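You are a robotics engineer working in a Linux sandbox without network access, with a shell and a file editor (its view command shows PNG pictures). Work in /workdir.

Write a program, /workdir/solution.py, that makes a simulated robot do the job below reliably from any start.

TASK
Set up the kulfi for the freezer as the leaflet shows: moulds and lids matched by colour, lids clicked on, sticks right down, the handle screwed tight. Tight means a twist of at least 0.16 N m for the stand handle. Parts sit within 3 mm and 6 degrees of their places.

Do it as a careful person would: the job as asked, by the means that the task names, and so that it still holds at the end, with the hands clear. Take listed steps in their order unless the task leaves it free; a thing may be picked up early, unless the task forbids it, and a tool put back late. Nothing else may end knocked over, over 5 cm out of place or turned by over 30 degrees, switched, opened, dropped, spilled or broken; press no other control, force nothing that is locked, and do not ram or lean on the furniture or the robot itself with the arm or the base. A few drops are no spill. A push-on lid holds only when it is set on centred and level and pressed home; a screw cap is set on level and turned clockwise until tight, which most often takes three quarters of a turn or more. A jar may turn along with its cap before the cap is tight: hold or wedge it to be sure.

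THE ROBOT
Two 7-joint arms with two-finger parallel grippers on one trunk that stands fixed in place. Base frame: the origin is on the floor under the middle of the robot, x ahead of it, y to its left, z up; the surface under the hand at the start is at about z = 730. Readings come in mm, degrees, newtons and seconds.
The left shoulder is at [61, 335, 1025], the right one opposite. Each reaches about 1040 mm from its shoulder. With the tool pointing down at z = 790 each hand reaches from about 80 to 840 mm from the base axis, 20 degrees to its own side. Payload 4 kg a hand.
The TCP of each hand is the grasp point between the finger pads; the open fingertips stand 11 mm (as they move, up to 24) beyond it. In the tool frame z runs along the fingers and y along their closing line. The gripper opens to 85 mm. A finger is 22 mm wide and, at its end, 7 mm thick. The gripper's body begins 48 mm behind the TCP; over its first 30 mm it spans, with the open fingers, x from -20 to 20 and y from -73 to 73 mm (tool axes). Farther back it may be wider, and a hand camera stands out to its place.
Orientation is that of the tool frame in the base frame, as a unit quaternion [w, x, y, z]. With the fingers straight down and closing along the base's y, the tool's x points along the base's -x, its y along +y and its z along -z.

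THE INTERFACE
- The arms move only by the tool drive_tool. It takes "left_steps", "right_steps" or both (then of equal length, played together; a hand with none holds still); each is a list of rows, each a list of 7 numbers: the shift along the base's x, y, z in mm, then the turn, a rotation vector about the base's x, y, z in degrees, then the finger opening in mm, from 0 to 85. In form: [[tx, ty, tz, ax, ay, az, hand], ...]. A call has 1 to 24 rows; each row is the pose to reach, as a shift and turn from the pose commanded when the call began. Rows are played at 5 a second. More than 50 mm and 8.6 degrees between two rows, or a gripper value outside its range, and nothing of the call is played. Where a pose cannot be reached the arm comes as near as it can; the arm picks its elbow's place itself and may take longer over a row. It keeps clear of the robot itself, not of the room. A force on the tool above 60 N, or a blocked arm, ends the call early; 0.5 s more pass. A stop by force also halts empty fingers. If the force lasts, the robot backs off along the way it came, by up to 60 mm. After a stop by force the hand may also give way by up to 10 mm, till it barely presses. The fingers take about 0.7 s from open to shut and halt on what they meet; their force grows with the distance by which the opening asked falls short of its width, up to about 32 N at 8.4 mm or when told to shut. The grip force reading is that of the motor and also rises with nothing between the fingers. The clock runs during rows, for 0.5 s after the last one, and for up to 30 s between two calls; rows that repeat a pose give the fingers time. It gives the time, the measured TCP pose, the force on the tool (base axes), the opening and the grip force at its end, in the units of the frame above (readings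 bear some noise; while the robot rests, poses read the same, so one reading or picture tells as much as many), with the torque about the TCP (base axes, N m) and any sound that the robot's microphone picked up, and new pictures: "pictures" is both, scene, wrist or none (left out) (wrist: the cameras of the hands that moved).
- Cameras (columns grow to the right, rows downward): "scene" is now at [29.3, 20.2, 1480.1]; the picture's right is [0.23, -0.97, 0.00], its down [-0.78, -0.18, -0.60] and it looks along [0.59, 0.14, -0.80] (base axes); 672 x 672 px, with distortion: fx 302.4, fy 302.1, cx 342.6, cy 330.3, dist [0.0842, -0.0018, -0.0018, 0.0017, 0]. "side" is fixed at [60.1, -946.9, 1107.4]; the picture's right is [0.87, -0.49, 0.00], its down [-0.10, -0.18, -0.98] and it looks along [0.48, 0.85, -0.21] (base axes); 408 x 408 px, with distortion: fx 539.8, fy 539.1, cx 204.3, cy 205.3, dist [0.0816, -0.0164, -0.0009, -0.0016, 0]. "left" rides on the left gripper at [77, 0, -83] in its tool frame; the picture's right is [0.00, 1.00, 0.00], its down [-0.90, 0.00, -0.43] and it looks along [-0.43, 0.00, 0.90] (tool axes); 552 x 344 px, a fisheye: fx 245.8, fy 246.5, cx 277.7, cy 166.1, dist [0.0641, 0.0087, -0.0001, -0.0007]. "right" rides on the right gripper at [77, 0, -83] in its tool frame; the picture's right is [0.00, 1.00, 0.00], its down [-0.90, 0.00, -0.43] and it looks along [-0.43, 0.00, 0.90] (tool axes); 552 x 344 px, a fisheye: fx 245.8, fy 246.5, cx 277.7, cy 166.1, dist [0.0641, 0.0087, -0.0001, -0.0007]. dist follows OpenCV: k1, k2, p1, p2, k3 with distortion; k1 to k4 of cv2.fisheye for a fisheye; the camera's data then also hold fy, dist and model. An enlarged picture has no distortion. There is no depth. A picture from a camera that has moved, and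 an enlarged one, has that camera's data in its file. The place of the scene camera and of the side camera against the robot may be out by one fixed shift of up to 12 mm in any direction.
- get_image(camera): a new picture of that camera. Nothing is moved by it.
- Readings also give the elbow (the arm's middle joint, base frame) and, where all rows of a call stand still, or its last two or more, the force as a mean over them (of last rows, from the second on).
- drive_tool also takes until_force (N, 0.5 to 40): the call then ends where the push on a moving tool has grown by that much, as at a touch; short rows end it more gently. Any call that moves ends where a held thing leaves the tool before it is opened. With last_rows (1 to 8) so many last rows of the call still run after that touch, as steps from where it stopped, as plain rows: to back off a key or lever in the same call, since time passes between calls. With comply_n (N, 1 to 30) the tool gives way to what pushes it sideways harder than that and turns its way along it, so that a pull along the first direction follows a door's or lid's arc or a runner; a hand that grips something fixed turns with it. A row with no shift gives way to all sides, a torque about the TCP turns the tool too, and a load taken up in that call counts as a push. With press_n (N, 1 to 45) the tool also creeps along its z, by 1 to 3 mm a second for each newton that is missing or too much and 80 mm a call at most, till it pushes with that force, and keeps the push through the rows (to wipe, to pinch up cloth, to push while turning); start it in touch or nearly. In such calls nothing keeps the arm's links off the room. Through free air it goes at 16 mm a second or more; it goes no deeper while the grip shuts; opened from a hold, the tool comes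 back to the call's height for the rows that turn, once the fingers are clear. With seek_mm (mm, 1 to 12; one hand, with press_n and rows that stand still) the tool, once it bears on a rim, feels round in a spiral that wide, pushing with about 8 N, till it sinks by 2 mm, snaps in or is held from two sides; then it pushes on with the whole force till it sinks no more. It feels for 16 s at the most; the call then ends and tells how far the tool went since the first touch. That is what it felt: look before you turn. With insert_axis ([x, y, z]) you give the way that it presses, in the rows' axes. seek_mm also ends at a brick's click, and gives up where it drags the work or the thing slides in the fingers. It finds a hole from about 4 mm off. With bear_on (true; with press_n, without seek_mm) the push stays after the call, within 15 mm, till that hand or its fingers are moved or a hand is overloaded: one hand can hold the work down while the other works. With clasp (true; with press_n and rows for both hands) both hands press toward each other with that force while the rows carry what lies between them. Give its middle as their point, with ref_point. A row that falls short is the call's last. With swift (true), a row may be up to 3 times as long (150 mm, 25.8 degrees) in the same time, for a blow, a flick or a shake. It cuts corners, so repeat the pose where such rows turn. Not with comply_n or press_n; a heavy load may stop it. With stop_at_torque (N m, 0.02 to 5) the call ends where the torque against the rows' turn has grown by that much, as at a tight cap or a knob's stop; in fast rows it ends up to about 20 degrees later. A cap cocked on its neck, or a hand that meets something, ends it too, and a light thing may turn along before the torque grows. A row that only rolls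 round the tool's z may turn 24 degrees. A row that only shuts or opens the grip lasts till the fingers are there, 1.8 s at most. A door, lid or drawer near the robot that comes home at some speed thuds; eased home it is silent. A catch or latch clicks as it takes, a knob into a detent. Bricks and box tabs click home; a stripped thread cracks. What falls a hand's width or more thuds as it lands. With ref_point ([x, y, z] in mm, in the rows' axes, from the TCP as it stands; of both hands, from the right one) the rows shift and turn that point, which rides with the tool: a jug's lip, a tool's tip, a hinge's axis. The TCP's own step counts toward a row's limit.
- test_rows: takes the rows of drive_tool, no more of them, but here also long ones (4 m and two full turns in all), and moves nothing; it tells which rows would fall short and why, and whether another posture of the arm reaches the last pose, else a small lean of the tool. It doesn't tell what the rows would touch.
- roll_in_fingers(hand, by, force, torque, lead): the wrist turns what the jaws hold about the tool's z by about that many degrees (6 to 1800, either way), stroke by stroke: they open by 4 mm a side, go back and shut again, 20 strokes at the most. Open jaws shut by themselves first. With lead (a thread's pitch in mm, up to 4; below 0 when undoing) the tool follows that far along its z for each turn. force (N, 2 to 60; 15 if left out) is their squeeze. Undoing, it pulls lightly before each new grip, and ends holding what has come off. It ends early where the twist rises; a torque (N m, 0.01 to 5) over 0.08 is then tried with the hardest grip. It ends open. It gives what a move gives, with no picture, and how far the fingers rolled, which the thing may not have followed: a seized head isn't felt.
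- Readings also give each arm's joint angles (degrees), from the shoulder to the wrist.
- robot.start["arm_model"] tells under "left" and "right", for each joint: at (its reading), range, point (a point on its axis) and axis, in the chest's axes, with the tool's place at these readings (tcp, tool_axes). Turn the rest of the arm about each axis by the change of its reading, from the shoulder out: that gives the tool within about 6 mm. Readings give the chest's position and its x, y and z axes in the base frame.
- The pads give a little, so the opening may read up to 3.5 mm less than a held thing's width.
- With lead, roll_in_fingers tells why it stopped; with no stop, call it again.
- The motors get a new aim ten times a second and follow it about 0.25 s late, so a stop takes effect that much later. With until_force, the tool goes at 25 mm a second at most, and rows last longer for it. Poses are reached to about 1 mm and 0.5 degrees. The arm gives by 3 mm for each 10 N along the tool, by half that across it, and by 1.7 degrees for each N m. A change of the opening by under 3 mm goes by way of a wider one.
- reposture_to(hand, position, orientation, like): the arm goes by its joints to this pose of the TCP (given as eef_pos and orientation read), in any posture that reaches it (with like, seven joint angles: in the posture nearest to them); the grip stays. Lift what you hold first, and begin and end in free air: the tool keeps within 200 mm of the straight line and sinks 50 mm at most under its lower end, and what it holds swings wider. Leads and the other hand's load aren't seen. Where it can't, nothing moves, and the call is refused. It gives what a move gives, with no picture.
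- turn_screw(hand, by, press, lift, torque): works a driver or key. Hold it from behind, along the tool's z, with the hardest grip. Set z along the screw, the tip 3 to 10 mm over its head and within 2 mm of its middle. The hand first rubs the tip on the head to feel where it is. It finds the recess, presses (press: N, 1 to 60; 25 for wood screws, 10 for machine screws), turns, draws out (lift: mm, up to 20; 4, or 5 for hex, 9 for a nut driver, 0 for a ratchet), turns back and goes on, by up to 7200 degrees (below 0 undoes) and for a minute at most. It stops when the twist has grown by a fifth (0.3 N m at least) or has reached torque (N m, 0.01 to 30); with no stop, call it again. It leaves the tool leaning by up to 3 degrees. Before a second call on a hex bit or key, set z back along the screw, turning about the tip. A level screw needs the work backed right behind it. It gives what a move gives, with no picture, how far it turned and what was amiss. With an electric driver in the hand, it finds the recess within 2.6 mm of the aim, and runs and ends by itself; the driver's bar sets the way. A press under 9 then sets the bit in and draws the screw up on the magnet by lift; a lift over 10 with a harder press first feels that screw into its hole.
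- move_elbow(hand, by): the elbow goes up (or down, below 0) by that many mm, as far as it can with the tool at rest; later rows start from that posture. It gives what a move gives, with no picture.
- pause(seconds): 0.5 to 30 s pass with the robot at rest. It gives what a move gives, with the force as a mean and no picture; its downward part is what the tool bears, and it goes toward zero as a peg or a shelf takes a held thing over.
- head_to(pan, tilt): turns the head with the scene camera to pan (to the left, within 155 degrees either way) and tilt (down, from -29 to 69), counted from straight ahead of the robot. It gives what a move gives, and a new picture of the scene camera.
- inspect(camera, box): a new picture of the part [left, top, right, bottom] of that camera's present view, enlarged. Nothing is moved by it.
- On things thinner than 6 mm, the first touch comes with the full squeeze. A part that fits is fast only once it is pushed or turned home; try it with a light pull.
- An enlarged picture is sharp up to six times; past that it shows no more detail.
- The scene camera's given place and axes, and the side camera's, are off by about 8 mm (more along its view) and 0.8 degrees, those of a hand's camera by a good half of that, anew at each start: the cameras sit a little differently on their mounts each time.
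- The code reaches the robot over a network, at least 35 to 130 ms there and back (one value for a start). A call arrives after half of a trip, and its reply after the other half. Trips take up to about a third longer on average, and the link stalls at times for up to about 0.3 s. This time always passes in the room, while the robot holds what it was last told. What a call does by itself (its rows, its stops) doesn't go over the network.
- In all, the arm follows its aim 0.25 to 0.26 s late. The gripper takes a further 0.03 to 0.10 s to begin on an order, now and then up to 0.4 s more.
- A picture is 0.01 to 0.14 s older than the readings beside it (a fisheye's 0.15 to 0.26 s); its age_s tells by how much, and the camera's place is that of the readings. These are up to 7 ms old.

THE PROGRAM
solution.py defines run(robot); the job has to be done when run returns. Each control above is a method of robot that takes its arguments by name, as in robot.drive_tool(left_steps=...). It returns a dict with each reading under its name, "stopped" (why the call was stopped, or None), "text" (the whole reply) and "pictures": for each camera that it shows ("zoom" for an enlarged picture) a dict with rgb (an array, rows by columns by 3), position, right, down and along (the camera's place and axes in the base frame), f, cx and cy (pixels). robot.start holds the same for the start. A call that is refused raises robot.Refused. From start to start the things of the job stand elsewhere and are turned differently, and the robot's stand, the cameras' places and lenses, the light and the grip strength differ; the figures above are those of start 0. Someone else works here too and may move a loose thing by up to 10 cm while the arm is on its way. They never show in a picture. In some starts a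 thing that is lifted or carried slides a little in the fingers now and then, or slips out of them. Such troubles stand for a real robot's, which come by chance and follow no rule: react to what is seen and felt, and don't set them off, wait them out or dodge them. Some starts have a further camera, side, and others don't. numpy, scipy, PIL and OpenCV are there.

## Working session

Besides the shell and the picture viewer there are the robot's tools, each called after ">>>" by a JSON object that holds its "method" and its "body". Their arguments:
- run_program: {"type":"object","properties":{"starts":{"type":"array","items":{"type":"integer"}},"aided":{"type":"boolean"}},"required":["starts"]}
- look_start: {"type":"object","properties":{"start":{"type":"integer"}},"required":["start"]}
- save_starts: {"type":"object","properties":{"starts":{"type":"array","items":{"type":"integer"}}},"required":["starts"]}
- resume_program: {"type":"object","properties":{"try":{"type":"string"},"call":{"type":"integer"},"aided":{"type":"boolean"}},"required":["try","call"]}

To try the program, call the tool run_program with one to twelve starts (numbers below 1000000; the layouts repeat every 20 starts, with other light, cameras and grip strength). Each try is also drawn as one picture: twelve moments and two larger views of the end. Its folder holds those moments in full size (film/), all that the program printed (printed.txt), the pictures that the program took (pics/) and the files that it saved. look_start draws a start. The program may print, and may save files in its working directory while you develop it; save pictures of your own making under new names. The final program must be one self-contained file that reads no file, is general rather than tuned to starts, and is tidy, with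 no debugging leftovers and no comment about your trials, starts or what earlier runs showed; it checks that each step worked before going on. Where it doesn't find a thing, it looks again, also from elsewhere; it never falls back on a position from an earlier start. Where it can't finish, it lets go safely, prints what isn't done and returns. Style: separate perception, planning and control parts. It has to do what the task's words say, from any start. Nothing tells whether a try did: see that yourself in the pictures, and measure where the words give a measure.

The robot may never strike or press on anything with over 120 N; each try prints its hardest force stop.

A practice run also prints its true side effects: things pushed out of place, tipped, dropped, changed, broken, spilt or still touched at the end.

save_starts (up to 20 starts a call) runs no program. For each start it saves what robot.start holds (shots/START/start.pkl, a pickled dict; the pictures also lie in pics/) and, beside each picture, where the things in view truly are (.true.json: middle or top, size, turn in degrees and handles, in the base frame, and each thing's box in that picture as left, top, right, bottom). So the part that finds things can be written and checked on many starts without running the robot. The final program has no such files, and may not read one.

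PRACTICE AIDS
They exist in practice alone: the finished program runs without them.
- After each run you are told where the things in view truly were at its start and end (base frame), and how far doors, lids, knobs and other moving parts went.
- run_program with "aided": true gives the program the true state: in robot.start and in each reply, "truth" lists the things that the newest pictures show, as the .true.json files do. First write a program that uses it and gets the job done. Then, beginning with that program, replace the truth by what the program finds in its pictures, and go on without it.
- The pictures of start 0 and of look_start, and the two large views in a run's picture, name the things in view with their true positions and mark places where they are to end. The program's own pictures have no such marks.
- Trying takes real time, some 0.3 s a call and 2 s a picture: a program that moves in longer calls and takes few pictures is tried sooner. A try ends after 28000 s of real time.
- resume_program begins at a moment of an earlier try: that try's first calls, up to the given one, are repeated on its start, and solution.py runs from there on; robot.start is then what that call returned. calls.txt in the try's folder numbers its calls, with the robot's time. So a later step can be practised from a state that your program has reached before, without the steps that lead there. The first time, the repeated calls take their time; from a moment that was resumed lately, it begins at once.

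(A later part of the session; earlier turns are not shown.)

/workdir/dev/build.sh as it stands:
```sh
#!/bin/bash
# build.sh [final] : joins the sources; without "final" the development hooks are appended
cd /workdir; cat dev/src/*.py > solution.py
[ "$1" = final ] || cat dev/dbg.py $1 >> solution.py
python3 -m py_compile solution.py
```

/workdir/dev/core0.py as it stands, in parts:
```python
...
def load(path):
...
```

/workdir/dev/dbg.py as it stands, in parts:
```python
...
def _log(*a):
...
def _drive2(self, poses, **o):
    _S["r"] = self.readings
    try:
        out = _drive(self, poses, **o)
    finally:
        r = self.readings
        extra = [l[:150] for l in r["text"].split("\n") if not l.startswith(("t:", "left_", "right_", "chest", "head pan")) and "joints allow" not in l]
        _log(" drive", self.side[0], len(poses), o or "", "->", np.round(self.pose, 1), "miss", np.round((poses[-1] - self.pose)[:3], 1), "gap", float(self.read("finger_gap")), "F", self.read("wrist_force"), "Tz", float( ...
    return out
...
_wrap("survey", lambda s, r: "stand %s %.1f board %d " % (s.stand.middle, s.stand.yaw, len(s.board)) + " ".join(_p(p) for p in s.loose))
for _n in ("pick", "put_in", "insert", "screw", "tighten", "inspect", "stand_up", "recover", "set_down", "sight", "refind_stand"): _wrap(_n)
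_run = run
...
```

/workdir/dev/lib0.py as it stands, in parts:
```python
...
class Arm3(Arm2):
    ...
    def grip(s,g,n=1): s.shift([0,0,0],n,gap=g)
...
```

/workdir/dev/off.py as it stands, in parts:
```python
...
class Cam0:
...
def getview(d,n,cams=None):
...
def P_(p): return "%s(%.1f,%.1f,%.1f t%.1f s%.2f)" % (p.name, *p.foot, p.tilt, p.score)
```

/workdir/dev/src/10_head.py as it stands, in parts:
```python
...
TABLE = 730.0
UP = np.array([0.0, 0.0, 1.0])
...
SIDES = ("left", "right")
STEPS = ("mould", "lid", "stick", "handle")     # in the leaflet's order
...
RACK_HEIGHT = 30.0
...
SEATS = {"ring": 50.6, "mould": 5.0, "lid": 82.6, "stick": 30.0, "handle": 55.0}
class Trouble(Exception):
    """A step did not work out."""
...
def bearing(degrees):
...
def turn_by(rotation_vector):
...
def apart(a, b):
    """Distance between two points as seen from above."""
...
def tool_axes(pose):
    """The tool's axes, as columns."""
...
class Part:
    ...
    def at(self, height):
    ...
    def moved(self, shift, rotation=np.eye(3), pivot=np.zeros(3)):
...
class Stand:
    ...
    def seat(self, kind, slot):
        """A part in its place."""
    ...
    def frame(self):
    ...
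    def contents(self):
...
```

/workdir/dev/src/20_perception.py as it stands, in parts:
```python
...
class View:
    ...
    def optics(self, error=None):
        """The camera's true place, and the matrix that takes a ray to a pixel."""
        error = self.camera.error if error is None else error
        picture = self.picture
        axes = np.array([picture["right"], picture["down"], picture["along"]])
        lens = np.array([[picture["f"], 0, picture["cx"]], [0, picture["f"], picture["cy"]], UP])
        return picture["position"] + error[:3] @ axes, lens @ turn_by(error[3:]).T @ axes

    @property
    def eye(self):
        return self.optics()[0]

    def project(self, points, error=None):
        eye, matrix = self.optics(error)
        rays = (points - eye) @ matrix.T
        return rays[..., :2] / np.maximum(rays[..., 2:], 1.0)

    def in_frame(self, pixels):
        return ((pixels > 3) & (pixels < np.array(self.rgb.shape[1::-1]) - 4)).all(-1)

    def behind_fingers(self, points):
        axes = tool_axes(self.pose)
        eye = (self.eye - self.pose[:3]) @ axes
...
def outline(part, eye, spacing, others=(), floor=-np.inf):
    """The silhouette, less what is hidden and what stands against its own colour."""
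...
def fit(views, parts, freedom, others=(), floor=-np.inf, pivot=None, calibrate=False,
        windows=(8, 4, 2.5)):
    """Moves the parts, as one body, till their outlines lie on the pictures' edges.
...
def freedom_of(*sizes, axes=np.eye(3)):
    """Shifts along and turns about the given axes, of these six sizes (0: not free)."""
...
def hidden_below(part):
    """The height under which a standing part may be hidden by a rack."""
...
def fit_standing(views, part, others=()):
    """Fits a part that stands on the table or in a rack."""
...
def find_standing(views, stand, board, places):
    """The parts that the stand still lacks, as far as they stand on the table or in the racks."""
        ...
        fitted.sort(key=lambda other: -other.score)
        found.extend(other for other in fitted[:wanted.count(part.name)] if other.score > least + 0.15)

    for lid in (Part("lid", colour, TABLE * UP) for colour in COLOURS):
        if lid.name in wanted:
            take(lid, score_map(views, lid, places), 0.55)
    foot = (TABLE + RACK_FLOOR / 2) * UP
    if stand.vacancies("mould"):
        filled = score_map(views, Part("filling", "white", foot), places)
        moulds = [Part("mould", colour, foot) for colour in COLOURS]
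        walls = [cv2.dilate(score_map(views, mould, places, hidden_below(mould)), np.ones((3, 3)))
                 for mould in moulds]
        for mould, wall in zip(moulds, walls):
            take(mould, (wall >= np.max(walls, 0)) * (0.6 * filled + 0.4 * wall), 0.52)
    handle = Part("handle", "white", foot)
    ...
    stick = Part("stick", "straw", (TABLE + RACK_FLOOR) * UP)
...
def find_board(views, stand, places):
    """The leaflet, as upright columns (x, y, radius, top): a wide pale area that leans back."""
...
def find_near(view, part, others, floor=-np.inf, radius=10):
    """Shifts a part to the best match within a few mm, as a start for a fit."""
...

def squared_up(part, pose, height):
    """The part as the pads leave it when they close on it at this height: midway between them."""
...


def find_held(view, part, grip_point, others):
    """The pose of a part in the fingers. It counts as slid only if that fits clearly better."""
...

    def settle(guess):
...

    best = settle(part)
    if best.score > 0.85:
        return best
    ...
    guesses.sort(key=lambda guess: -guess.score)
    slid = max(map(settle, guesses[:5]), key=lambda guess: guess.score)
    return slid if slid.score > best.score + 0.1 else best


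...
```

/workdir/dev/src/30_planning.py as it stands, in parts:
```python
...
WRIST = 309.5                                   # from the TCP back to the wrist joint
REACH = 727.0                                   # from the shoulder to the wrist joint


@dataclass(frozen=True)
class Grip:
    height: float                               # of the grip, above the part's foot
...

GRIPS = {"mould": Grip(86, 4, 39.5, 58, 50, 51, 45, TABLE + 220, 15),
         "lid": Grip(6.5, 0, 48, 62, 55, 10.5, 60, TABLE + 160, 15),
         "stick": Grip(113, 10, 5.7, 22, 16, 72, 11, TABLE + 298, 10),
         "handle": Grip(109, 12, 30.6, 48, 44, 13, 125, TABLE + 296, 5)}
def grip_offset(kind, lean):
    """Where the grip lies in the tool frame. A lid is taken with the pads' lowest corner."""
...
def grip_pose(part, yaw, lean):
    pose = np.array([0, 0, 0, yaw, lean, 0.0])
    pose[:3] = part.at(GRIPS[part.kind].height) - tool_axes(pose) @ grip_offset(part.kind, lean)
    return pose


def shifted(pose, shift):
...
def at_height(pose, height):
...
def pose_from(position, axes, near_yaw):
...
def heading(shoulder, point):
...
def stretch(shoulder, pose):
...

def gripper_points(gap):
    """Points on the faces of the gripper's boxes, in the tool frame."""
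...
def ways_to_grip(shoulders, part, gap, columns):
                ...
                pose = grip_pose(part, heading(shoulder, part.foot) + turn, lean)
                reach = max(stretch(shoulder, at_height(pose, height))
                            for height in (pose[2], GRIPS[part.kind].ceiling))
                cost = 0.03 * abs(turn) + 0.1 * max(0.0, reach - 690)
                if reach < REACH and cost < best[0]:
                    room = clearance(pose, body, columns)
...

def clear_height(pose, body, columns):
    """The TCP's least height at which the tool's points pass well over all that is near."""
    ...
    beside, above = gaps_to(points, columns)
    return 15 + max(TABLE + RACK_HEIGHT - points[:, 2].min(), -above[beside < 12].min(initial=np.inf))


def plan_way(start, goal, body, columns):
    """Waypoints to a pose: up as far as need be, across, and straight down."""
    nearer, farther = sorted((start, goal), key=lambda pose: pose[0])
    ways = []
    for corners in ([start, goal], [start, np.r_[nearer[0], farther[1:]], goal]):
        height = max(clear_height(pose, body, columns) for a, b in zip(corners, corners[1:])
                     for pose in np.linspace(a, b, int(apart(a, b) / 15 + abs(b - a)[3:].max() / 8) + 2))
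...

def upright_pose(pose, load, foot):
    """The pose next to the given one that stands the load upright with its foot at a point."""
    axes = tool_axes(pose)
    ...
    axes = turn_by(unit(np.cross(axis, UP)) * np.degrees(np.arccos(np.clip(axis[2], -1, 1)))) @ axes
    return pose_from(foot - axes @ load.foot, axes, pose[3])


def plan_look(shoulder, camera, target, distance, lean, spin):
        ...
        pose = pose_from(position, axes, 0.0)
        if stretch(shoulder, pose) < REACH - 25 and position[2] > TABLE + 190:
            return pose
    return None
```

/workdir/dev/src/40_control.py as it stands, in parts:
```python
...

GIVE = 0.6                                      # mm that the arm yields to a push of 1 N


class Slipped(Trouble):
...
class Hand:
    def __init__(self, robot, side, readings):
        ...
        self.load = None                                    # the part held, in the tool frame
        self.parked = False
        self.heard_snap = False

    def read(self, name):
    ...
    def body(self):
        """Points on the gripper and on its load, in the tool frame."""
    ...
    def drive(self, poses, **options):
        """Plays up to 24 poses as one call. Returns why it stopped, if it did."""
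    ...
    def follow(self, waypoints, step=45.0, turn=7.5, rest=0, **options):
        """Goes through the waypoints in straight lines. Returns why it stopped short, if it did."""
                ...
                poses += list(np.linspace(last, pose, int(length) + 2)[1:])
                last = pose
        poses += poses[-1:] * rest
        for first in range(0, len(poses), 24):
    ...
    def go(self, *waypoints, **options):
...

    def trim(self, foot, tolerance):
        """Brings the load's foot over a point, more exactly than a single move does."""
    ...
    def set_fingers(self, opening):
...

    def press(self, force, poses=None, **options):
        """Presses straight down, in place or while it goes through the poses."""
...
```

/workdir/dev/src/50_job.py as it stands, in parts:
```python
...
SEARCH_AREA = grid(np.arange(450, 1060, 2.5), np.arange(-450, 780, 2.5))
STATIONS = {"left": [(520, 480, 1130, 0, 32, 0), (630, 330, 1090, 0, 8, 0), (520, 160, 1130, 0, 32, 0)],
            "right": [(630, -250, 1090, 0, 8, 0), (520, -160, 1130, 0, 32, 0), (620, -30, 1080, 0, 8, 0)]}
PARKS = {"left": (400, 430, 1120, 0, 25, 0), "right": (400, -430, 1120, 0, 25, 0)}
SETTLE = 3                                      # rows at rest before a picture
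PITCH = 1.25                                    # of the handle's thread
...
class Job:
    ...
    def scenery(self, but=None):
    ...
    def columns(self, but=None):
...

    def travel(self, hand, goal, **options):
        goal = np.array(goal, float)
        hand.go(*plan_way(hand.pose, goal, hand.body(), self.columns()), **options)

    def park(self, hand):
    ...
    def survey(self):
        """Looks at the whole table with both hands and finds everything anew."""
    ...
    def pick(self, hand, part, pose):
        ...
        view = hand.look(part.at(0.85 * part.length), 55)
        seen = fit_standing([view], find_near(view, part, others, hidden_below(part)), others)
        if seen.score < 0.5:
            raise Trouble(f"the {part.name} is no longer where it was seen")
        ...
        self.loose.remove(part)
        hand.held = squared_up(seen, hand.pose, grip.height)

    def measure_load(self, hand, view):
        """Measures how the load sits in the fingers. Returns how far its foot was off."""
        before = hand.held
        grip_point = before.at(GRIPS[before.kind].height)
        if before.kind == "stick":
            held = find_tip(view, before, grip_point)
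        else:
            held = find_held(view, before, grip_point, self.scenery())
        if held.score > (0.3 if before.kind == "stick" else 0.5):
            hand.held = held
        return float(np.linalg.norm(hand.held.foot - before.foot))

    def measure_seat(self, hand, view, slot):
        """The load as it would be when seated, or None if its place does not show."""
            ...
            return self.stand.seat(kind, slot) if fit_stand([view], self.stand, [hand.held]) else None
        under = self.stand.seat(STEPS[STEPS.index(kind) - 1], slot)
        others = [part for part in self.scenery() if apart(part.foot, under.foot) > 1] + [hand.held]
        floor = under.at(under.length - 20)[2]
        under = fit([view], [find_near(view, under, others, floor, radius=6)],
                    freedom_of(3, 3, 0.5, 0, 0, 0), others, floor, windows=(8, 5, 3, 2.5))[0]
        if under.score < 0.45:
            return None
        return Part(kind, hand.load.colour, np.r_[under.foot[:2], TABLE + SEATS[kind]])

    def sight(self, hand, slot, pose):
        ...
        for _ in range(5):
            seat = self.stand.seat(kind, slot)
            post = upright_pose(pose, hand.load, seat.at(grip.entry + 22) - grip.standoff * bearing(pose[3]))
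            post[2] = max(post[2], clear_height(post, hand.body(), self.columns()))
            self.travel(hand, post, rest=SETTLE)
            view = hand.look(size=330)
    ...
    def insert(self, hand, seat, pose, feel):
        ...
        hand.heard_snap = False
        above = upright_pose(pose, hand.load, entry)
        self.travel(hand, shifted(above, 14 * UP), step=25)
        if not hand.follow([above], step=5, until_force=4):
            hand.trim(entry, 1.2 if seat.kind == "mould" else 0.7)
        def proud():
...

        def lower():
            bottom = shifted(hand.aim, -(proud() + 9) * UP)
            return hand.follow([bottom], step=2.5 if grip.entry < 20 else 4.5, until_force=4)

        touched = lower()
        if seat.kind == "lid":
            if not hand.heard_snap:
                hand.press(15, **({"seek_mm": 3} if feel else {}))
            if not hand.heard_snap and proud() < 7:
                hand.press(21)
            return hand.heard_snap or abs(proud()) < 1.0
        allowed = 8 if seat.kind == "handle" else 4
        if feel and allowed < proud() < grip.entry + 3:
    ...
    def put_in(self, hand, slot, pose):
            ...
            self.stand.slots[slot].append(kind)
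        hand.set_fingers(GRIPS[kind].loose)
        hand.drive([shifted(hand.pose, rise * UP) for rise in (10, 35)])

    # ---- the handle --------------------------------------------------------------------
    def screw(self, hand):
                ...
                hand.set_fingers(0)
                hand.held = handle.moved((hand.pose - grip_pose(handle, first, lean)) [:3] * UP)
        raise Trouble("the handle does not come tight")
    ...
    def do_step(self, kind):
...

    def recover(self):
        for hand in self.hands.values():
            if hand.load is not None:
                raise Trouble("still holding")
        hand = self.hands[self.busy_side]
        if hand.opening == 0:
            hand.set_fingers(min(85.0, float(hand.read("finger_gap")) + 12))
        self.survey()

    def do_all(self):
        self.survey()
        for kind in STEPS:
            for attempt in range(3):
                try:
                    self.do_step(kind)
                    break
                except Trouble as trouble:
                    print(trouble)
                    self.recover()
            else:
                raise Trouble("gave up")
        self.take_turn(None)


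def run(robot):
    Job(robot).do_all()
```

```bash
cd /workdir/dev; python3 - <<'E'
def sub(p,pairs):
    s=open(p).read()
    for a,b in pairs:
        assert s.count(a)==1,(p,a,s.count(a))
        s=s.replace(a,b)
    open(p,'w').write(s)
sub('src/20_perception.py',[
('Part("filling", "white", foot)','Part("filling", "cream", foot)'),
('''    best = settle(part)
    if best.score > 0.85:''','''    def evidence(guess, handicap=0.0):
        points, _ = outline(guess, view.eye, 1.5, others)
        return (~view.behind_fingers(points)).sum() * (guess.score - 0.3 - handicap)

    best = settle(part)
    if best.score > 0.85:'''),
('''    slid = max(map(settle, guesses[:5]), key=lambda guess: guess.score)
    return slid if slid.score > best.score + 0.1 else best''','''    slid = max(map(settle, guesses[:5]), key=evidence)
    return slid if slid.score > best.score + 0.1 and evidence(slid, 0.1) > evidence(best) else best'''),
])
sub('src/30_planning.py',[
('''REACH = 727.0                                   # from the shoulder to the wrist joint
''','''REACH = 727.0                                   # from the shoulder to the wrist joint
UPPER_ARM, FOREARM = 420.0, 315.0
STEEPEST = 78.0                                 # the upper arm flips round where it is upright
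TRANSIT = TABLE + 130                           # the top of the tallest thing that may be moved
'''),
('TABLE + 220, 15)','TABLE + 232, 15)'),('TABLE + 160, 15)','TABLE + 172, 15)'),
('''    pose[:3] = part.at(GRIPS[part.kind].height) - tool_axes(pose) @ grip_offset(part.kind, lean)
    return pose
''','''    axes, point = tool_axes(pose), part.at(GRIPS[part.kind].height)
    if part.kind == "stick":                    # the pads set it upright in its hole
        point = point + axes[:, 1] * (axes[:, 1] @ (part.at(12) - point))
    pose[:3] = point - axes @ grip_offset(part.kind, lean)
    return pose
'''),
('''def gripper_points(gap):''','''def steepness(shoulder, pose):
    """How steeply the upper arm rises."""
    reach = min(stretch(shoulder, pose), REACH)
    rise = pose[2] - WRIST * tool_axes(pose)[2, 2] - shoulder[2]
    bend = np.clip((UPPER_ARM ** 2 + reach ** 2 - FOREARM ** 2) / (2 * UPPER_ARM * reach), -1, 1)
    return float(np.degrees(np.arcsin(rise / reach) + np.arccos(bend)))


def gripper_points(gap):'''),
('''                reach = max(stretch(shoulder, at_height(pose, height))
                            for height in (pose[2], GRIPS[part.kind].ceiling))
                cost = 0.03 * abs(turn) + 0.1 * max(0.0, reach - 690)
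''','''                highest = at_height(pose, GRIPS[part.kind].ceiling)
                reach = max(stretch(shoulder, pose), stretch(shoulder, highest))
                cost = 0.03 * abs(turn) + 0.1 * max(0.0, reach - 690)
                cost += 0.5 * max(0.0, steepness(shoulder, highest) - STEEPEST)
'''),
('''def clear_height(pose, body, columns):''','''def clear_height(pose, body, columns, floor):'''),
('max(TABLE + RACK_HEIGHT - points[:, 2].min(),','max(floor - points[:, 2].min(),'),
('''    ways = []
''','''    floor = TRANSIT if apart(start, goal) > 30 else TABLE + RACK_HEIGHT
    ways = []
'''),
('clear_height(pose, body, columns) for a, b','clear_height(pose, body, columns, floor) for a, b'),
('''def upright_pose(pose, load, foot):
    """The pose next to the given one that stands the load upright with its foot at a point."""''',
'''def upright_pose(shoulder, pose, load, foot):
    """The pose next to the given one that has the load on a point, as upright as is in reach."""'''),
('''    return pose_from(foot - axes @ load.foot, axes, pose[3])
''','''    outward = bearing(heading(shoulder, foot) - 90)
    for tilt in range(20):
        tilted = turn_by(tilt * outward) @ axes
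        pose = pose_from(foot - tilted @ load.foot, tilted, pose[3])
        if stretch(shoulder, pose) < REACH + 4:
            break
    return pose
'''),
('''        if stretch(shoulder, pose) < REACH - 25 and position[2] > TABLE + 190:
            return pose
    return None''','''        if stretch(shoulder, pose) < REACH - 25 and position[2] > TABLE + 190:
            return pose if steepness(shoulder, pose) < STEEPEST + 4 else None
    return None'''),
])
sub('src/40_control.py',[
('''                last = pose
        poses += poses[-1:] * rest''','''                poses += [pose] * (rest if pose is waypoints[-1] else 1)
                last = pose'''),
('''        self.parked = False
        self.heard_snap = False
''','''        self.source = None                                  # that part where it was, and the grip
        self.parked = False
        self.heard_snap = False
'''),
('''    def trim(self, foot, tolerance):''','''    def unwind(self, pose):
        """Takes the arm, by its joints, to a pose in free air with the elbow up and forward."""
        quaternion = np.roll(Rotation.from_matrix(tool_axes(pose)).as_quat(), 1)
        self.readings.update(self.robot.reposture_to(
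            hand=self.side, position=pose[:3].tolist(), orientation=quaternion.tolist(), like=EASY_POSTURE))
        self.yaw = pose[3]
        self.aim = self.pose

    def trim(self, foot, tolerance):'''),
('''    @property
    def held(self):''','''    @property
    def wound_up(self):
        joints = self.read("joint angles")
        return joints[1] < 0 or np.abs(joints[::2]).max() > 160

    @property
    def held(self):'''),
('''GIVE = 0.6                                      # mm that the arm yields to a push of 1 N
''','''GIVE = 0.6                                      # mm that the arm yields to a push of 1 N
EASY_POSTURE = [0, 25, 0, 85, 0, 70, 0]
'''),
])
E
python3 - <<'E'
import pickle
s=pickle.load(open('/workdir/shots/0/start.pkl','rb'))
print([k for k in s]); print(s['arm_model']['left']['range'])
E
grep -h "heard" ../runs/02[23]*/log.txt | grep -o "heard.*" | sort | uniq -c
```

```text
['stopped', 'text', 't', 'left_eef_pos', 'left_orientation', 'left_wrist_force', 'left_wrist_torque', 'left_finger_gap', 'left_grasp_force', 'left_joint angles', 'left_elbow', 'right_eef_pos', 'right_orientation', 'right_wrist_force', 'right_wrist_torque', 'right_finger_gap', 'right_grasp_force', 'right_joint angles', 'right_elbow', 'chest position', 'chest axes', 'head pan, tilt', 'pictures', 'arm_model']
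[[-175.0, 175.0], [-126.0, 126.0], [-175.0, 175.0], [2.0, 145.0], [-175.0, 175.0], [-117.0, 117.0], [-175.0, 175.0]]
      7 heard: snap
      5 heard: snap stopped in row 8 (left hand): the force on the tool changed by as much as was asked; the commanded pose now lies on the row's line, as far along as th
      3 heard: snap stopped in row 8 (right hand): the force on the tool changed by as much as was asked; the commanded pose now lies on the row's line, as far along as t
      9 heard: snap stopped in row 9 (left hand): the force on the tool changed by as much as was asked; the commanded pose now lies on the row's line, as far along as th
      4 heard: snap stopped in row 9 (right hand): the force on the tool changed by as much as was asked; the commanded pose now lies on the row's line, as far along as t
```

```bash
cd /workdir/dev; python3 - <<'E'
def sub(p,pairs):
    s=open(p).read()
    for a,b in pairs:
        assert s.count(a)==1,(p,a,s.count(a))
        s=s.replace(a,b)
    open(p,'w').write(s)
s=open('src/50_job.py').read()
i=s.index('    def recover(self):')
s=s[:i]+'''    def recover(self):
        """Frees the busy hand after a mishap, and looks at everything anew."""
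        hand = self.hands[self.busy_side]
        if hand.load is not None:
            self.put_back(hand)
        elif hand.opening == 0:
            hand.set_fingers(min(85.0, float(hand.read("finger_gap")) + 12))
        hand.follow([at_height(hand.pose, max(hand.pose[2], TRANSIT + 60))])
        if hand.wound_up:
            hand.follow([PARKS[hand.side]])
            hand.unwind(PARKS[hand.side] * [1, 0.7, 1, 1, 1, 1])
        self.survey()

    def do_all(self):
        self.survey()
        for kind in STEPS:
            for attempt in range(3):
                try:
                    self.do_step(kind)
                    break
                except Trouble as trouble:
                    print(trouble)
                    self.recover()
            else:
                raise Trouble("gave up")
        for hand in self.hands.values():
            self.park(hand)


def run(robot):
    Job(robot).do_all()
'''
open('src/50_job.py','w').write(s)
sub('src/50_job.py',[
('''STATIONS = {"left": [(520, 480, 1130, 0, 32, 0), (630, 330, 1090, 0, 8, 0), (520, 160, 1130, 0, 32, 0)],
            "right": [(630, -250, 1090, 0, 8, 0), (520, -160, 1130, 0, 32, 0), (620, -30, 1080, 0, 8, 0)]}
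PARKS = {"left": (400, 430, 1120, 0, 25, 0), "right": (400, -430, 1120, 0, 25, 0)}
''','''STATIONS = {"left": [(600, 480, 1110, 0, 28, 0), (630, 330, 1090, 0, 8, 0), (600, 160, 1110, 0, 28, 0)],
            "right": [(630, -250, 1090, 0, 8, 0), (600, -160, 1110, 0, 28, 0), (620, -30, 1080, 0, 8, 0)]}
PARKS = {"left": np.array([480, 430, 1060, 0, 0, 0.0]), "right": np.array([480, -430, 1060, 0, 0, 0.0])}
'''),
('''        seen = fit_standing([view], find_near(view, part, others, hidden_below(part)), others)
''','''        seen = fit_standing([view], find_near(view, part, others, hidden_below(part), 14), others)
'''),
('''        hand.held = squared_up(seen, hand.pose, grip.height)
''','''        hand.held = squared_up(seen, hand.pose, grip.height)
        hand.source = (hand.held, hand.pose)
        if part.kind != "lid":
            hand.go(shifted(hand.aim, (RACK_HEIGHT + 5) * UP), step=7)

    def put_back(self, hand):
        """Returns the load to where it was taken from."""
        home, pose = hand.source
        self.travel(hand, upright_pose(hand.shoulder, pose, hand.load, home.foot + (RACK_HEIGHT + 6) * UP))
        hand.lower(home.foot[2])
        if hand.held.foot[2] > home.foot[2] + 12:
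            hand.press(6, seek_mm=5)
            hand.lower(home.foot[2])
        hand.let_go()
'''),
('''        under = self.stand.seat(STEPS[STEPS.index(kind) - 1], slot)
        others = [part for part in self.scenery() if apart(part.foot, under.foot) > 1] + [hand.held]
        floor = under.at(under.length - 20)[2]
        under = fit([view], [find_near(view, under, others, floor, radius=6)],
                    freedom_of(3, 3, 0.5, 0, 0, 0), others, floor, windows=(8, 5, 3, 2.5))[0]
        if under.score < 0.45:
            return None
        return Part(kind, hand.load.colour, np.r_[under.foot[:2], TABLE + SEATS[kind]])
''','''        seat = self.stand.seat(kind, slot)
        mark = find_seated(view, self.stand, STEPS[STEPS.index(kind) - 1], slot, [*self.loose, hand.held])
        return replace(seat, foot=np.r_[mark.foot[:2], seat.foot[2]]) if mark.score > 0.6 else None
'''),
('''            post = upright_pose(pose, hand.load, seat.at(grip.entry + 22) - grip.standoff * bearing(pose[3]))
            post[2] = max(post[2], clear_height(post, hand.body(), self.columns()))
''','''            post = upright_pose(hand.shoulder, pose, hand.load,
                                seat.at(grip.entry + 22) - grip.standoff * bearing(pose[3]))
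            post[2] = max(post[2], clear_height(post, hand.body(), self.columns(), TRANSIT - 15))
'''),
('''        above = upright_pose(pose, hand.load, entry)
        self.travel(hand, shifted(above, 14 * UP), step=25)
''','''        above = upright_pose(hand.shoulder, pose, hand.load, entry)
        self.travel(hand, shifted(above, 14 * UP), floor=TABLE + RACK_HEIGHT, step=25)
'''),
('''        def lower():
            bottom = shifted(hand.aim, -(proud() + 9) * UP)
            return hand.follow([bottom], step=2.5 if grip.entry < 20 else 4.5, until_force=4)

        touched = lower()
''','''        touched = hand.lower(seat.foot[2])
'''),
('''            touched = lower()
        return bool(touched) and proud() < allowed
''','''            touched = hand.lower(seat.foot[2])
        return touched and -3.5 < proud() < allowed
'''),
('''            return hand.heard_snap or abs(proud()) < 1.0
''','''            return hand.heard_snap
'''),
('''            if not hand.heard_snap:
                hand.press(15,''','''            if touched and not hand.heard_snap:
                hand.press(15,'''),
('''            if not hand.heard_snap and proud() < 7:''','''            if touched and not hand.heard_snap and proud() < 7:'''),
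('''        hand.set_fingers(GRIPS[kind].loose)
        hand.drive([shifted(hand.pose, rise * UP) for rise in (10, 35)])
''','''        hand.let_go()
'''),
('''    def travel(self, hand, goal, **options):
        goal = np.array(goal, float)
        hand.go(*plan_way(hand.pose, goal, hand.body(), self.columns()), **options)
''','''    def travel(self, hand, goal, floor=TRANSIT, **options):
        goal = np.array(goal, float)
        hand.go(*plan_way(hand.pose, goal, hand.body(), self.columns(), floor), **options)
'''),
('(hand.pose - grip_pose(handle, first, lean)) [:3]','(hand.pose - grip_pose(handle, first, lean))[:3]'),
])
sub('src/30_planning.py',[
('''    floor = TRANSIT if apart(start, goal) > 30 else TABLE + RACK_HEIGHT
''',''),
('def plan_way(start, goal, body, columns):','def plan_way(start, goal, body, columns, floor):'),
('TRANSIT = TABLE + 130 ','TRANSIT = TABLE + 128 '),
])
sub('src/40_control.py',[
('''    def press(self, force''','''    def lower(self, height):
        """Lowers the load till it touches, with its foot near this height. Returns whether it did."""
        drop = self.held.foot[2] - height + 9
        return bool(self.follow([shifted(self.aim, -drop * UP)], step=2.5 if drop < 30 else 4.5, until_force=4))

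    def let_go(self):
        self.set_fingers(GRIPS[self.load.kind].loose)
        self.drive([shifted(self.pose, rise * UP) for rise in (10, 35)])

    def press(self, force'''),
])
sub('src/20_perception.py',[
('''def squared_up(part''','''def find_seated(view, stand, kind, slot, others):
    """Fits a part that is in its place in the stand. A mould is known by its filling."""
    part = stand.seat(kind, slot)
    others = [other for other in (*stand.frame(), *stand.contents(), *others)
              if other.kind != kind or apart(other.foot, part.foot) > 1]
    if kind == "mould":
        part = replace(part, kind="filling", colour="cream")
    return fit([view], [find_near(view, part, others, radius=5)], freedom_of(3, 3, 0.5, 0, 0, 0), others,
               windows=(2.5, 2) if kind == "mould" else (5, 3, 2.5))[0]


def squared_up(part'''),
])
sub('dbg.py',[('"elb", self.read("elbow").astype(int)','"elb", self.read("joint angles").astype(int)'),('"set_down"','"put_back"')])
E
cat sim0.py | head -80
```

```text
# dry run of planning with a fake robot that obeys rows; perception is bypassed
exec(open('/workdir/dev/off.py').read())
cams={'left':Cam0()}
V=[getview('018_start9',n,cams) for n in (1,2,3)]
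S=Stand(TABLE*UP,0.); find_stand(V,S,SEARCH_AREA); fit_stand(V,S,calibrate=True,windows=(20,12,6,3,2.5))
B=find_board(V,S,SEARCH_AREA); L=find_standing(V,S,B,SEARCH_AREA); print(' '.join(map(P_,L)))
start=pickle.load(open('/workdir/shots/9/start.pkl','rb'))
class Fake:
    def __init__(s): s.start=start; s.r=dict(start); s.n=0; s.rows=0
    def drive_tool(s,left_steps=None,right_steps=None,**k):
        side='left' if left_steps else 'right'; rows=np.array(left_steps or right_steps); s.n+=1; s.rows+=len(rows)
        assert len(rows)<=24
        prev=np.zeros(6); m=3 if k.get('swift') else 1
        for r in rows:
            assert np.linalg.norm(r[:3]-prev[:3])<=50*m and (Rotation.from_rotvec(r[3:6],True)*Rotation.from_rotvec(prev[3:],True).inv()).magnitude()<=np.radians(8.6*m),(r,prev); prev=r[:6]
        r=rows[-1]; s.r[side+'_eef_pos']=list(np.array(s.r[side+'_eef_pos'])+r[:3])
        s.r[side+'_orientation']=list(np.roll((Rotation.from_rotvec(r[3:6],True)*Rotation.from_quat(np.roll(s.r[side+'_orientation'],-1))).as_quat(),1))
        s.r[side+'_finger_gap']=r[6] if r[6]>0 else GRIPS[s.kind].width
        s.r['stopped']=None; s.r['heard']='snap'
        h=job.hands[side]; s.mx=max(getattr(s,'mx',0),stretch(h.shoulder,pose_from(s.r[side+'_eef_pos'],Rotation.from_quat(np.roll(s.r[side+'_orientation'],-1)).as_matrix(),0)))
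        return dict(s.r)
    def inspect(s,camera,box): return {'pictures':{'zoom':V[0].picture}}
rb=Fake(); job=Job(rb); job.stand,job.loose,job.board=S,L,B
find_near=lambda v,p,*a,**k:p
fit=lambda v,ps,*a,**k:[replace(p,score=1) for p in ps]
for side in SIDES:
    h=job.take_turn(side); print(h.shoulder,h.pose,[plan_look(h.shoulder,h.camera,S.middle+50*UP,*a) for a in ((290,5,70),(250,10,0),(290,5,-70))])
_pt=plan_transfer
def plan_transfer(*a):
    t=time.time(); r=_pt(*a); print(P_(r.part),r.slot,r.side,round(r.cost,1),r.take,r.put,'%.1fs'%(time.time()-t),rb.n,rb.rows,round(getattr(rb,'mx',0))); rb.mx=0; return r
find_held=lambda v,p,*a:replace(p,score=1)
for kind in STEPS:
    rb.kind=kind
    try: job.do_step(kind)
    except Trouble as e: print(e)
print(rb.n,rb.rows)
```

```bash
cd /workdir/dev; cat > t9.py <<'E'
exec(open('off.py').read())
for r in sys.argv[1:]:
    last=getview(r,13); cams={s:Cam0() for s in SIDES}
    for s in SIDES: cams[s].error=last.k['job']['errors'][s]
    V=[getview(r,n,cams) for n in (1,2,3,7,8,9)]
    t=time.time(); S=last.stand; B=find_board(V,S,SEARCH_AREA); L=find_standing(V,S,B,SEARCH_AREA)
    print(r,len(L),'%.1fs'%(time.time()-t),[(p.kind[0],round(p.score,2),round(min(np.linalg.norm(p.foot-q.foot) for q in last.loose),1)) for p in L if p.kind=='mould'])
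for r,n in (('023_start24',59),('023_start23',61),('023_start24',64)):
    v=getview(r,n); oth=[*v.stand.frame(),*v.stand.contents(),*v.loose]; p=v.load; ax=tool_axes(v.pose); g=p.at(109)
    print(r,n,P_(p),P_(find_held(v,p,g,oth)))
    for sw,sh in ((5,0),(-5,0),(10,3),(-10,-3),(0,6)):
        q=p.moved(sh*ax[:,2],turn_by(sw*ax[:,1]),g); f=find_held(v,q,q.at(109),oth); print('   ',sw,sh,P_(f),(f.foot-p.foot))
E
python3 t9.py 023_start23 023_start24 023_start26 022_start9
```

```text
023_start23 19 28.5s [('m', np.float64(0.9), np.float64(0.0)), ('m', np.float64(0.85), np.float64(0.0)), ('m', np.float64(0.94), np.float64(0.0)), ('m', np.float64(0.87), np.float64(0.0)), ('m', np.float64(0.89), np.float64(0.0)), ('m', np.float64(0.88), np.float64(0.1))]
023_start24 19 22.5s [('m', np.float64(0.91), np.float64(0.2)), ('m', np.float64(0.9), np.float64(0.0)), ('m', np.float64(0.89), np.float64(0.0)), ('m', np.float64(0.87), np.float64(0.0)), ('m', np.float64(0.85), np.float64(0.0)), ('m', np.float64(0.84), np.float64(0.0))]
023_start26 19 22.2s [('m', np.float64(0.9), np.float64(0.0)), ('m', np.float64(0.88), np.float64(0.0)), ('m', np.float64(0.92), np.float64(0.0)), ('m', np.float64(0.9), np.float64(0.0)), ('m', np.float64(0.87), np.float64(0.0)), ('m', np.float64(0.86), np.float64(0.0))]
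022_start9 19 26.8s [('m', np.float64(0.9), np.float64(0.0)), ('m', np.float64(0.88), np.float64(0.0)), ('m', np.float64(0.94), np.float64(0.0)), ('m', np.float64(0.87), np.float64(0.0)), ('m', np.float64(0.92), np.float64(0.0)), ('m', np.float64(0.86), np.float64(0.4))]
023_start24 59 handle(611.2,215.8,819.0 t0.1 s0.84) handle(610.5,216.3,818.9 t0.3 s0.58)
    5 0 handle(609.8,216.3,814.9 t1.0 s0.58) [-1.4   0.46 -4.08]
    -5 0 handle(610.4,216.3,819.8 t0.6 s0.57) [-0.77  0.47  0.78]
    10 3 handle(609.8,216.3,815.0 t0.9 s0.59) [-1.41  0.45 -4.02]
    -10 -3 handle(568.5,225.7,814.0 t19.0 s0.71) [-42.72   9.84  -5.01]
    0 6 handle(609.5,216.3,813.9 t0.6 s0.58) [-1.65  0.44 -5.09]
023_start23 61 handle(582.9,-23.2,820.0 t0.1 s0.90) handle(582.7,-23.4,820.2 t0.7 s0.74)
    5 0 handle(582.8,-23.3,821.3 t0.8 s0.74) [-0.09 -0.13  1.35]
    -5 0 handle(582.7,-23.5,820.3 t0.8 s0.77) [-0.29 -0.26  0.35]
    10 3 handle(582.9,-23.3,821.2 t0.8 s0.73) [-0.08 -0.14  1.23]
    -10 -3 handle(582.9,-23.3,821.2 t0.8 s0.73) [-0.08 -0.13  1.26]
    0 6 handle(582.3,-23.7,816.3 t0.6 s0.68) [-0.68 -0.5  -3.62]
023_start24 64 handle(611.6,214.6,820.5 t0.4 s0.58) handle(611.7,214.1,821.3 t0.7 s0.58)
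    5 0 handle(612.5,214.1,825.2 t0.6 s0.62) [ 0.87 -0.53  4.73]
    -5 0 handle(610.6,214.0,821.8 t0.7 s0.56) [-1.05 -0.65  1.3 ]
    10 3 handle(610.4,214.0,815.2 t2.2 s0.59) [-1.21 -0.57 -5.29]
    -10 -3 handle(593.1,219.0,824.8 t10.1 s0.40) [-18.53   4.43   4.32]
    0 6 handle(611.2,214.2,818.5 t0.6 s0.52) [-0.42 -0.43 -1.96]
```

```bash
cd /workdir/dev; head -c 900 ../shots/0/pics/*left.true.json; cat >> dbg.py <<'E'
class _Spy:
    def __init__(s, r): s.__dict__["r"] = r; s.__dict__["seen"] = {}
    def __getattr__(s, n):
        f = getattr(s.r, n)
        if not callable(f) or n == "Refused": return f
        def g(*a, **k):
            out = f(*a, **k); _S["calls"] = _S.get("calls", 0) + 1
            try:
                T = out.get("truth") or []
                if isinstance(T, dict): T = [t for v in T.values() for t in (v if isinstance(v, list) else [v])]
                ch = []
                for t in T:
                    p = np.array(t.get("middle", t.get("top")), float); key = t["name"]; q = np.r_[p, t.get("turn", 0) or 0]
                    if key not in s.seen or np.linalg.norm(s.seen[key][:3] - p) > 1.5:
                        ch.append("%s%s%s" % (key, np.round(q, 1).tolist(), np.round(t.get("size", []), 0).astype(int).tolist() if key in s.seen else "")); s.seen[key] = q
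                if ch: _log("   TRUTH call", _S["calls"], *ch)
            except Exception as e: _log("truth?", repr(e), str(out.get("truth"))[:300])
            return out
        return g
_run2 = run
def run(robot): _run2(_Spy(robot))
E
./build.sh
```

```text
{"time_s": 0.0, "things": [{"name": "kulfi stand", "centre": [721.0, 145.0, 764.0], "size": [180.0, 180.0, 68.0], "yaw": 9.0, "tilt": 0, "foot_top_z": [730.0, 798.0], "box": [235, 201, 324, 282]}, {"name": "green kulfi mould", "centre": [772.0, 306.0, 774.0], "size": [41.0, 41.0, 88.0], "yaw": -155.0, "tilt": 0, "foot_top_z": [730.0, 818.0], "box": [342, 245, 371, 287]}, {"name": "kulfi stick", "centre": [542.0, -19.0, 798.0], "size": [6.0, 6.0, 125.0], "yaw": -84.0, "tilt": 2, "foot_top_z": [735.0, 860.0], "box": [160, 161, 188, 200]}, {"name": "orange kulfi mould", "centre": [522.0, 311.0, 774.0], "size": [41.0, 41.0, 88.0], "yaw": 8.0, "tilt": 0, "foot_top_z": [730.0, 818.0], "box": [366, 140, 405, 182]}, {"name": "kulfi stick", "centre": [546.0, -55.0, 798.0], "size": [6.0, 6.0, 125.0], "yaw": -84.0, "tilt": 2, "foot_top_z": [735.0, 860.0], "box": [139, 163, 169, 202]}, {"name": "pin
```

```bash
cd /workdir/dev; python3 - <<'E'
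s=open('dbg.py').read()
i=s.index('                    p = np.array(t.get("middle"'); j=s.index('                if ch: _log')
s=s[:i]+'''                    p = np.array(t["centre"], float); old = s.seen.setdefault(t["name"], [])
                    if not any(np.linalg.norm(o - p) < 1.8 for o in old):
                        ch.append("%s(%d,%d,%d y%d t%d)" % (t["name"].replace(" kulfi", "").replace("kulfi ", ""), *p, t["yaw"], t["tilt"])); old.append(p)
'''+s[j:]
s=s.replace('if isinstance(T, dict): T = [t for v in T.values() for t in (v if isinstance(v, list) else [v])]','T = T["things"] if isinstance(T, dict) else T')
open('dbg.py','w').write(s)
E
./build.sh; python3 -c "
import pickle;s=pickle.load(open('/workdir/shots/0/start.pkl','rb'));print(s.get('truth'))"; grep -rl truth /workdir/runs/00*/printed.txt /workdir/runs/00*/solution.py | head -3; grep -h -m3 "truth" /workdir/runs/00[1-5]*/solution.py | head
```

```text
None
/workdir/runs/002_start0/printed.txt
/workdir/runs/007_start0/printed.txt
/workdir/runs/002_start0/solution.py
    print(json.dumps(s.get('truth'),default=str)[:3000])
        print(r.get('truth'))
```

>>> {"method": "run_program", "body": {"starts": [27,28], "aided": true}}

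```text
start 27: the program ran to its end; ended at 704 s after 324 calls; force stops 0; side effects: none; picture: runs/024_start27/film.png
truly, at the start (base frame, mm): kulfi stand middle [690.0, 89.0, 764.0], turned -91.0 degrees; green kulfi mould middle [719.0, 351.0, 774.0], turned -136.0 degrees; kulfi stick middle [550.0, -75.0, 798.0], turned -94.0 degrees; orange kulfi mould middle [554.0, 222.0, 779.0], turned -88.0 degrees; kulfi stick middle [547.0, -111.0, 798.0], turned -94.0 degrees; pink kulfi mould middle [566.0, 479.0, 774.0], turned 175.0 degrees; kulfi stick middle [545.0, -147.0, 798.0], turned -94.0 degrees; green kulfi mould middle [551.0, 300.0, 779.0], turned -88.0 degrees; kulfi stick middle [542.0, -183.0, 798.0], turned -94.0 degrees; orange kulfi mould middle [725.0, 239.0, 774.0], turned 17.0 degrees; kulfi stick middle [539.0, -219.0, 798.0], turned -94.0 degrees; pink kulfi mould middle [651.0, 485.0, 774.0], turned 33.0 degrees; kulfi stick middle [537.0, -255.0, 798.0], turned -94.0 degrees; green mould lid middle [656.0, -239.0, 739.0], turned -164.0 degrees; orange mould lid middle [623.0, -167.0, 739.0], turned -7.0 degrees; pink mould lid middle [746.0, -63.0, 739.0], turned 169.0 degrees
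truly, at the end (base frame, mm): kulfi stand middle [692.0, 89.0, 764.0], turned -91.0 degrees; green kulfi mould middle [692.0, 153.0, 779.0], turned -155.0 degrees; kulfi stick middle [692.0, 153.0, 822.0], turned -51.0 degrees; orange kulfi mould middle [746.0, 56.0, 779.0], turned -88.0 degrees; kulfi stick middle [637.0, 122.0, 822.0], turned -53.0 degrees; pink kulfi mould middle [635.0, 59.0, 779.0], turned 133.0 degrees; kulfi stick middle [689.0, 27.0, 822.0], turned -57.0 degrees; green kulfi mould middle [690.0, 26.0, 779.0], turned -101.0 degrees; kulfi stick middle [747.0, 120.0, 822.0], turned -46.0 degrees; orange kulfi mould middle [637.0, 122.0, 779.0], turned 74.0 degrees; kulfi stick middle [746.0, 55.0, 822.0], turned -38.0 degrees; pink kulfi mould middle [747.0, 120.0, 779.0], turned 0.0 degrees; kulfi stick middle [635.0, 58.0, 822.0], turned -70.0 degrees; green mould lid middle [690.0, 26.0, 823.0], turned -153.0 degrees; orange mould lid middle [637.0, 122.0, 823.0], turned 24.0 degrees; pink mould lid middle [635.0, 59.0, 823.0], turned 151.0 degrees

start 28: the program ran to its end; ended at 63 s after 25 calls; force stops 0; side effects: none; picture: runs/024_start28/film.png
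truly, at the start (base frame, mm): kulfi stand middle [723.0, 255.0, 764.0], turned 93.0 degrees; green kulfi mould middle [755.0, 464.0, 774.0], turned 172.0 degrees; kulfi stick middle [538.0, 77.0, 798.0], turned -84.0 degrees; orange kulfi mould middle [560.0, 390.0, 779.0], turned -90.0 degrees; kulfi stick middle [542.0, 41.0, 798.0], turned -84.0 degrees; pink kulfi mould middle [583.0, 627.0, 774.0], turned 158.0 degrees; kulfi stick middle [546.0, 5.0, 798.0], turned -84.0 degrees; green kulfi mould middle [560.0, 468.0, 779.0], turned -90.0 degrees; kulfi stick middle [550.0, -30.0, 798.0], turned -84.0 degrees; orange kulfi mould middle [650.0, 390.0, 779.0], turned -90.0 degrees; kulfi stick middle [554.0, -66.0, 798.0], turned -84.0 degrees; pink kulfi mould middle [669.0, 583.0, 774.0], turned -22.0 degrees; kulfi stick middle [558.0, -102.0, 798.0], turned -84.0 degrees; green mould lid middle [675.0, -98.0, 739.0], turned -133.0 degrees; orange mould lid middle [647.0, 10.0, 739.0], turned -170.0 degrees; pink mould lid middle [743.0, 77.0, 739.0], turned 113.0 degrees
truly, at the end (base frame, mm): kulfi stand middle [723.0, 255.0, 764.0], turned 93.0 degrees; green kulfi mould middle [755.0, 464.0, 774.0], turned 172.0 degrees; kulfi stick middle [538.0, 77.0, 798.0], turned -84.0 degrees; orange kulfi mould middle [560.0, 390.0, 779.0], turned -90.0 degrees; kulfi stick middle [542.0, 41.0, 798.0], turned -84.0 degrees; pink kulfi mould middle [583.0, 627.0, 774.0], turned 158.0 degrees; kulfi stick middle [546.0, 5.0, 798.0], turned -84.0 degrees; green kulfi mould middle [560.0, 468.0, 779.0], turned -90.0 degrees; kulfi stick middle [550.0, -30.0, 798.0], turned -84.0 degrees; orange kulfi mould middle [650.0, 390.0, 779.0], turned -90.0 degrees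; kulfi stick middle [554.0, -66.0, 798.0], turned -84.0 degrees; pink kulfi mould middle [669.0, 583.0, 774.0], turned -22.0 degrees; kulfi stick middle [558.0, -102.0, 798.0], turned -84.0 degrees; green mould lid middle [675.0, -98.0, 739.0], turned -133.0 degrees; orange mould lid middle [647.0, 10.0, 739.0], turned -170.0 degrees; pink mould lid middle [743.0, 77.0, 739.0], turned 113.0 degrees
n.py", line 959, in go
    raise Trouble(f"the {self.side} hand was stopped: {stopped}")
<run_path>.Trouble: the right hand was stopped: out of reach
```

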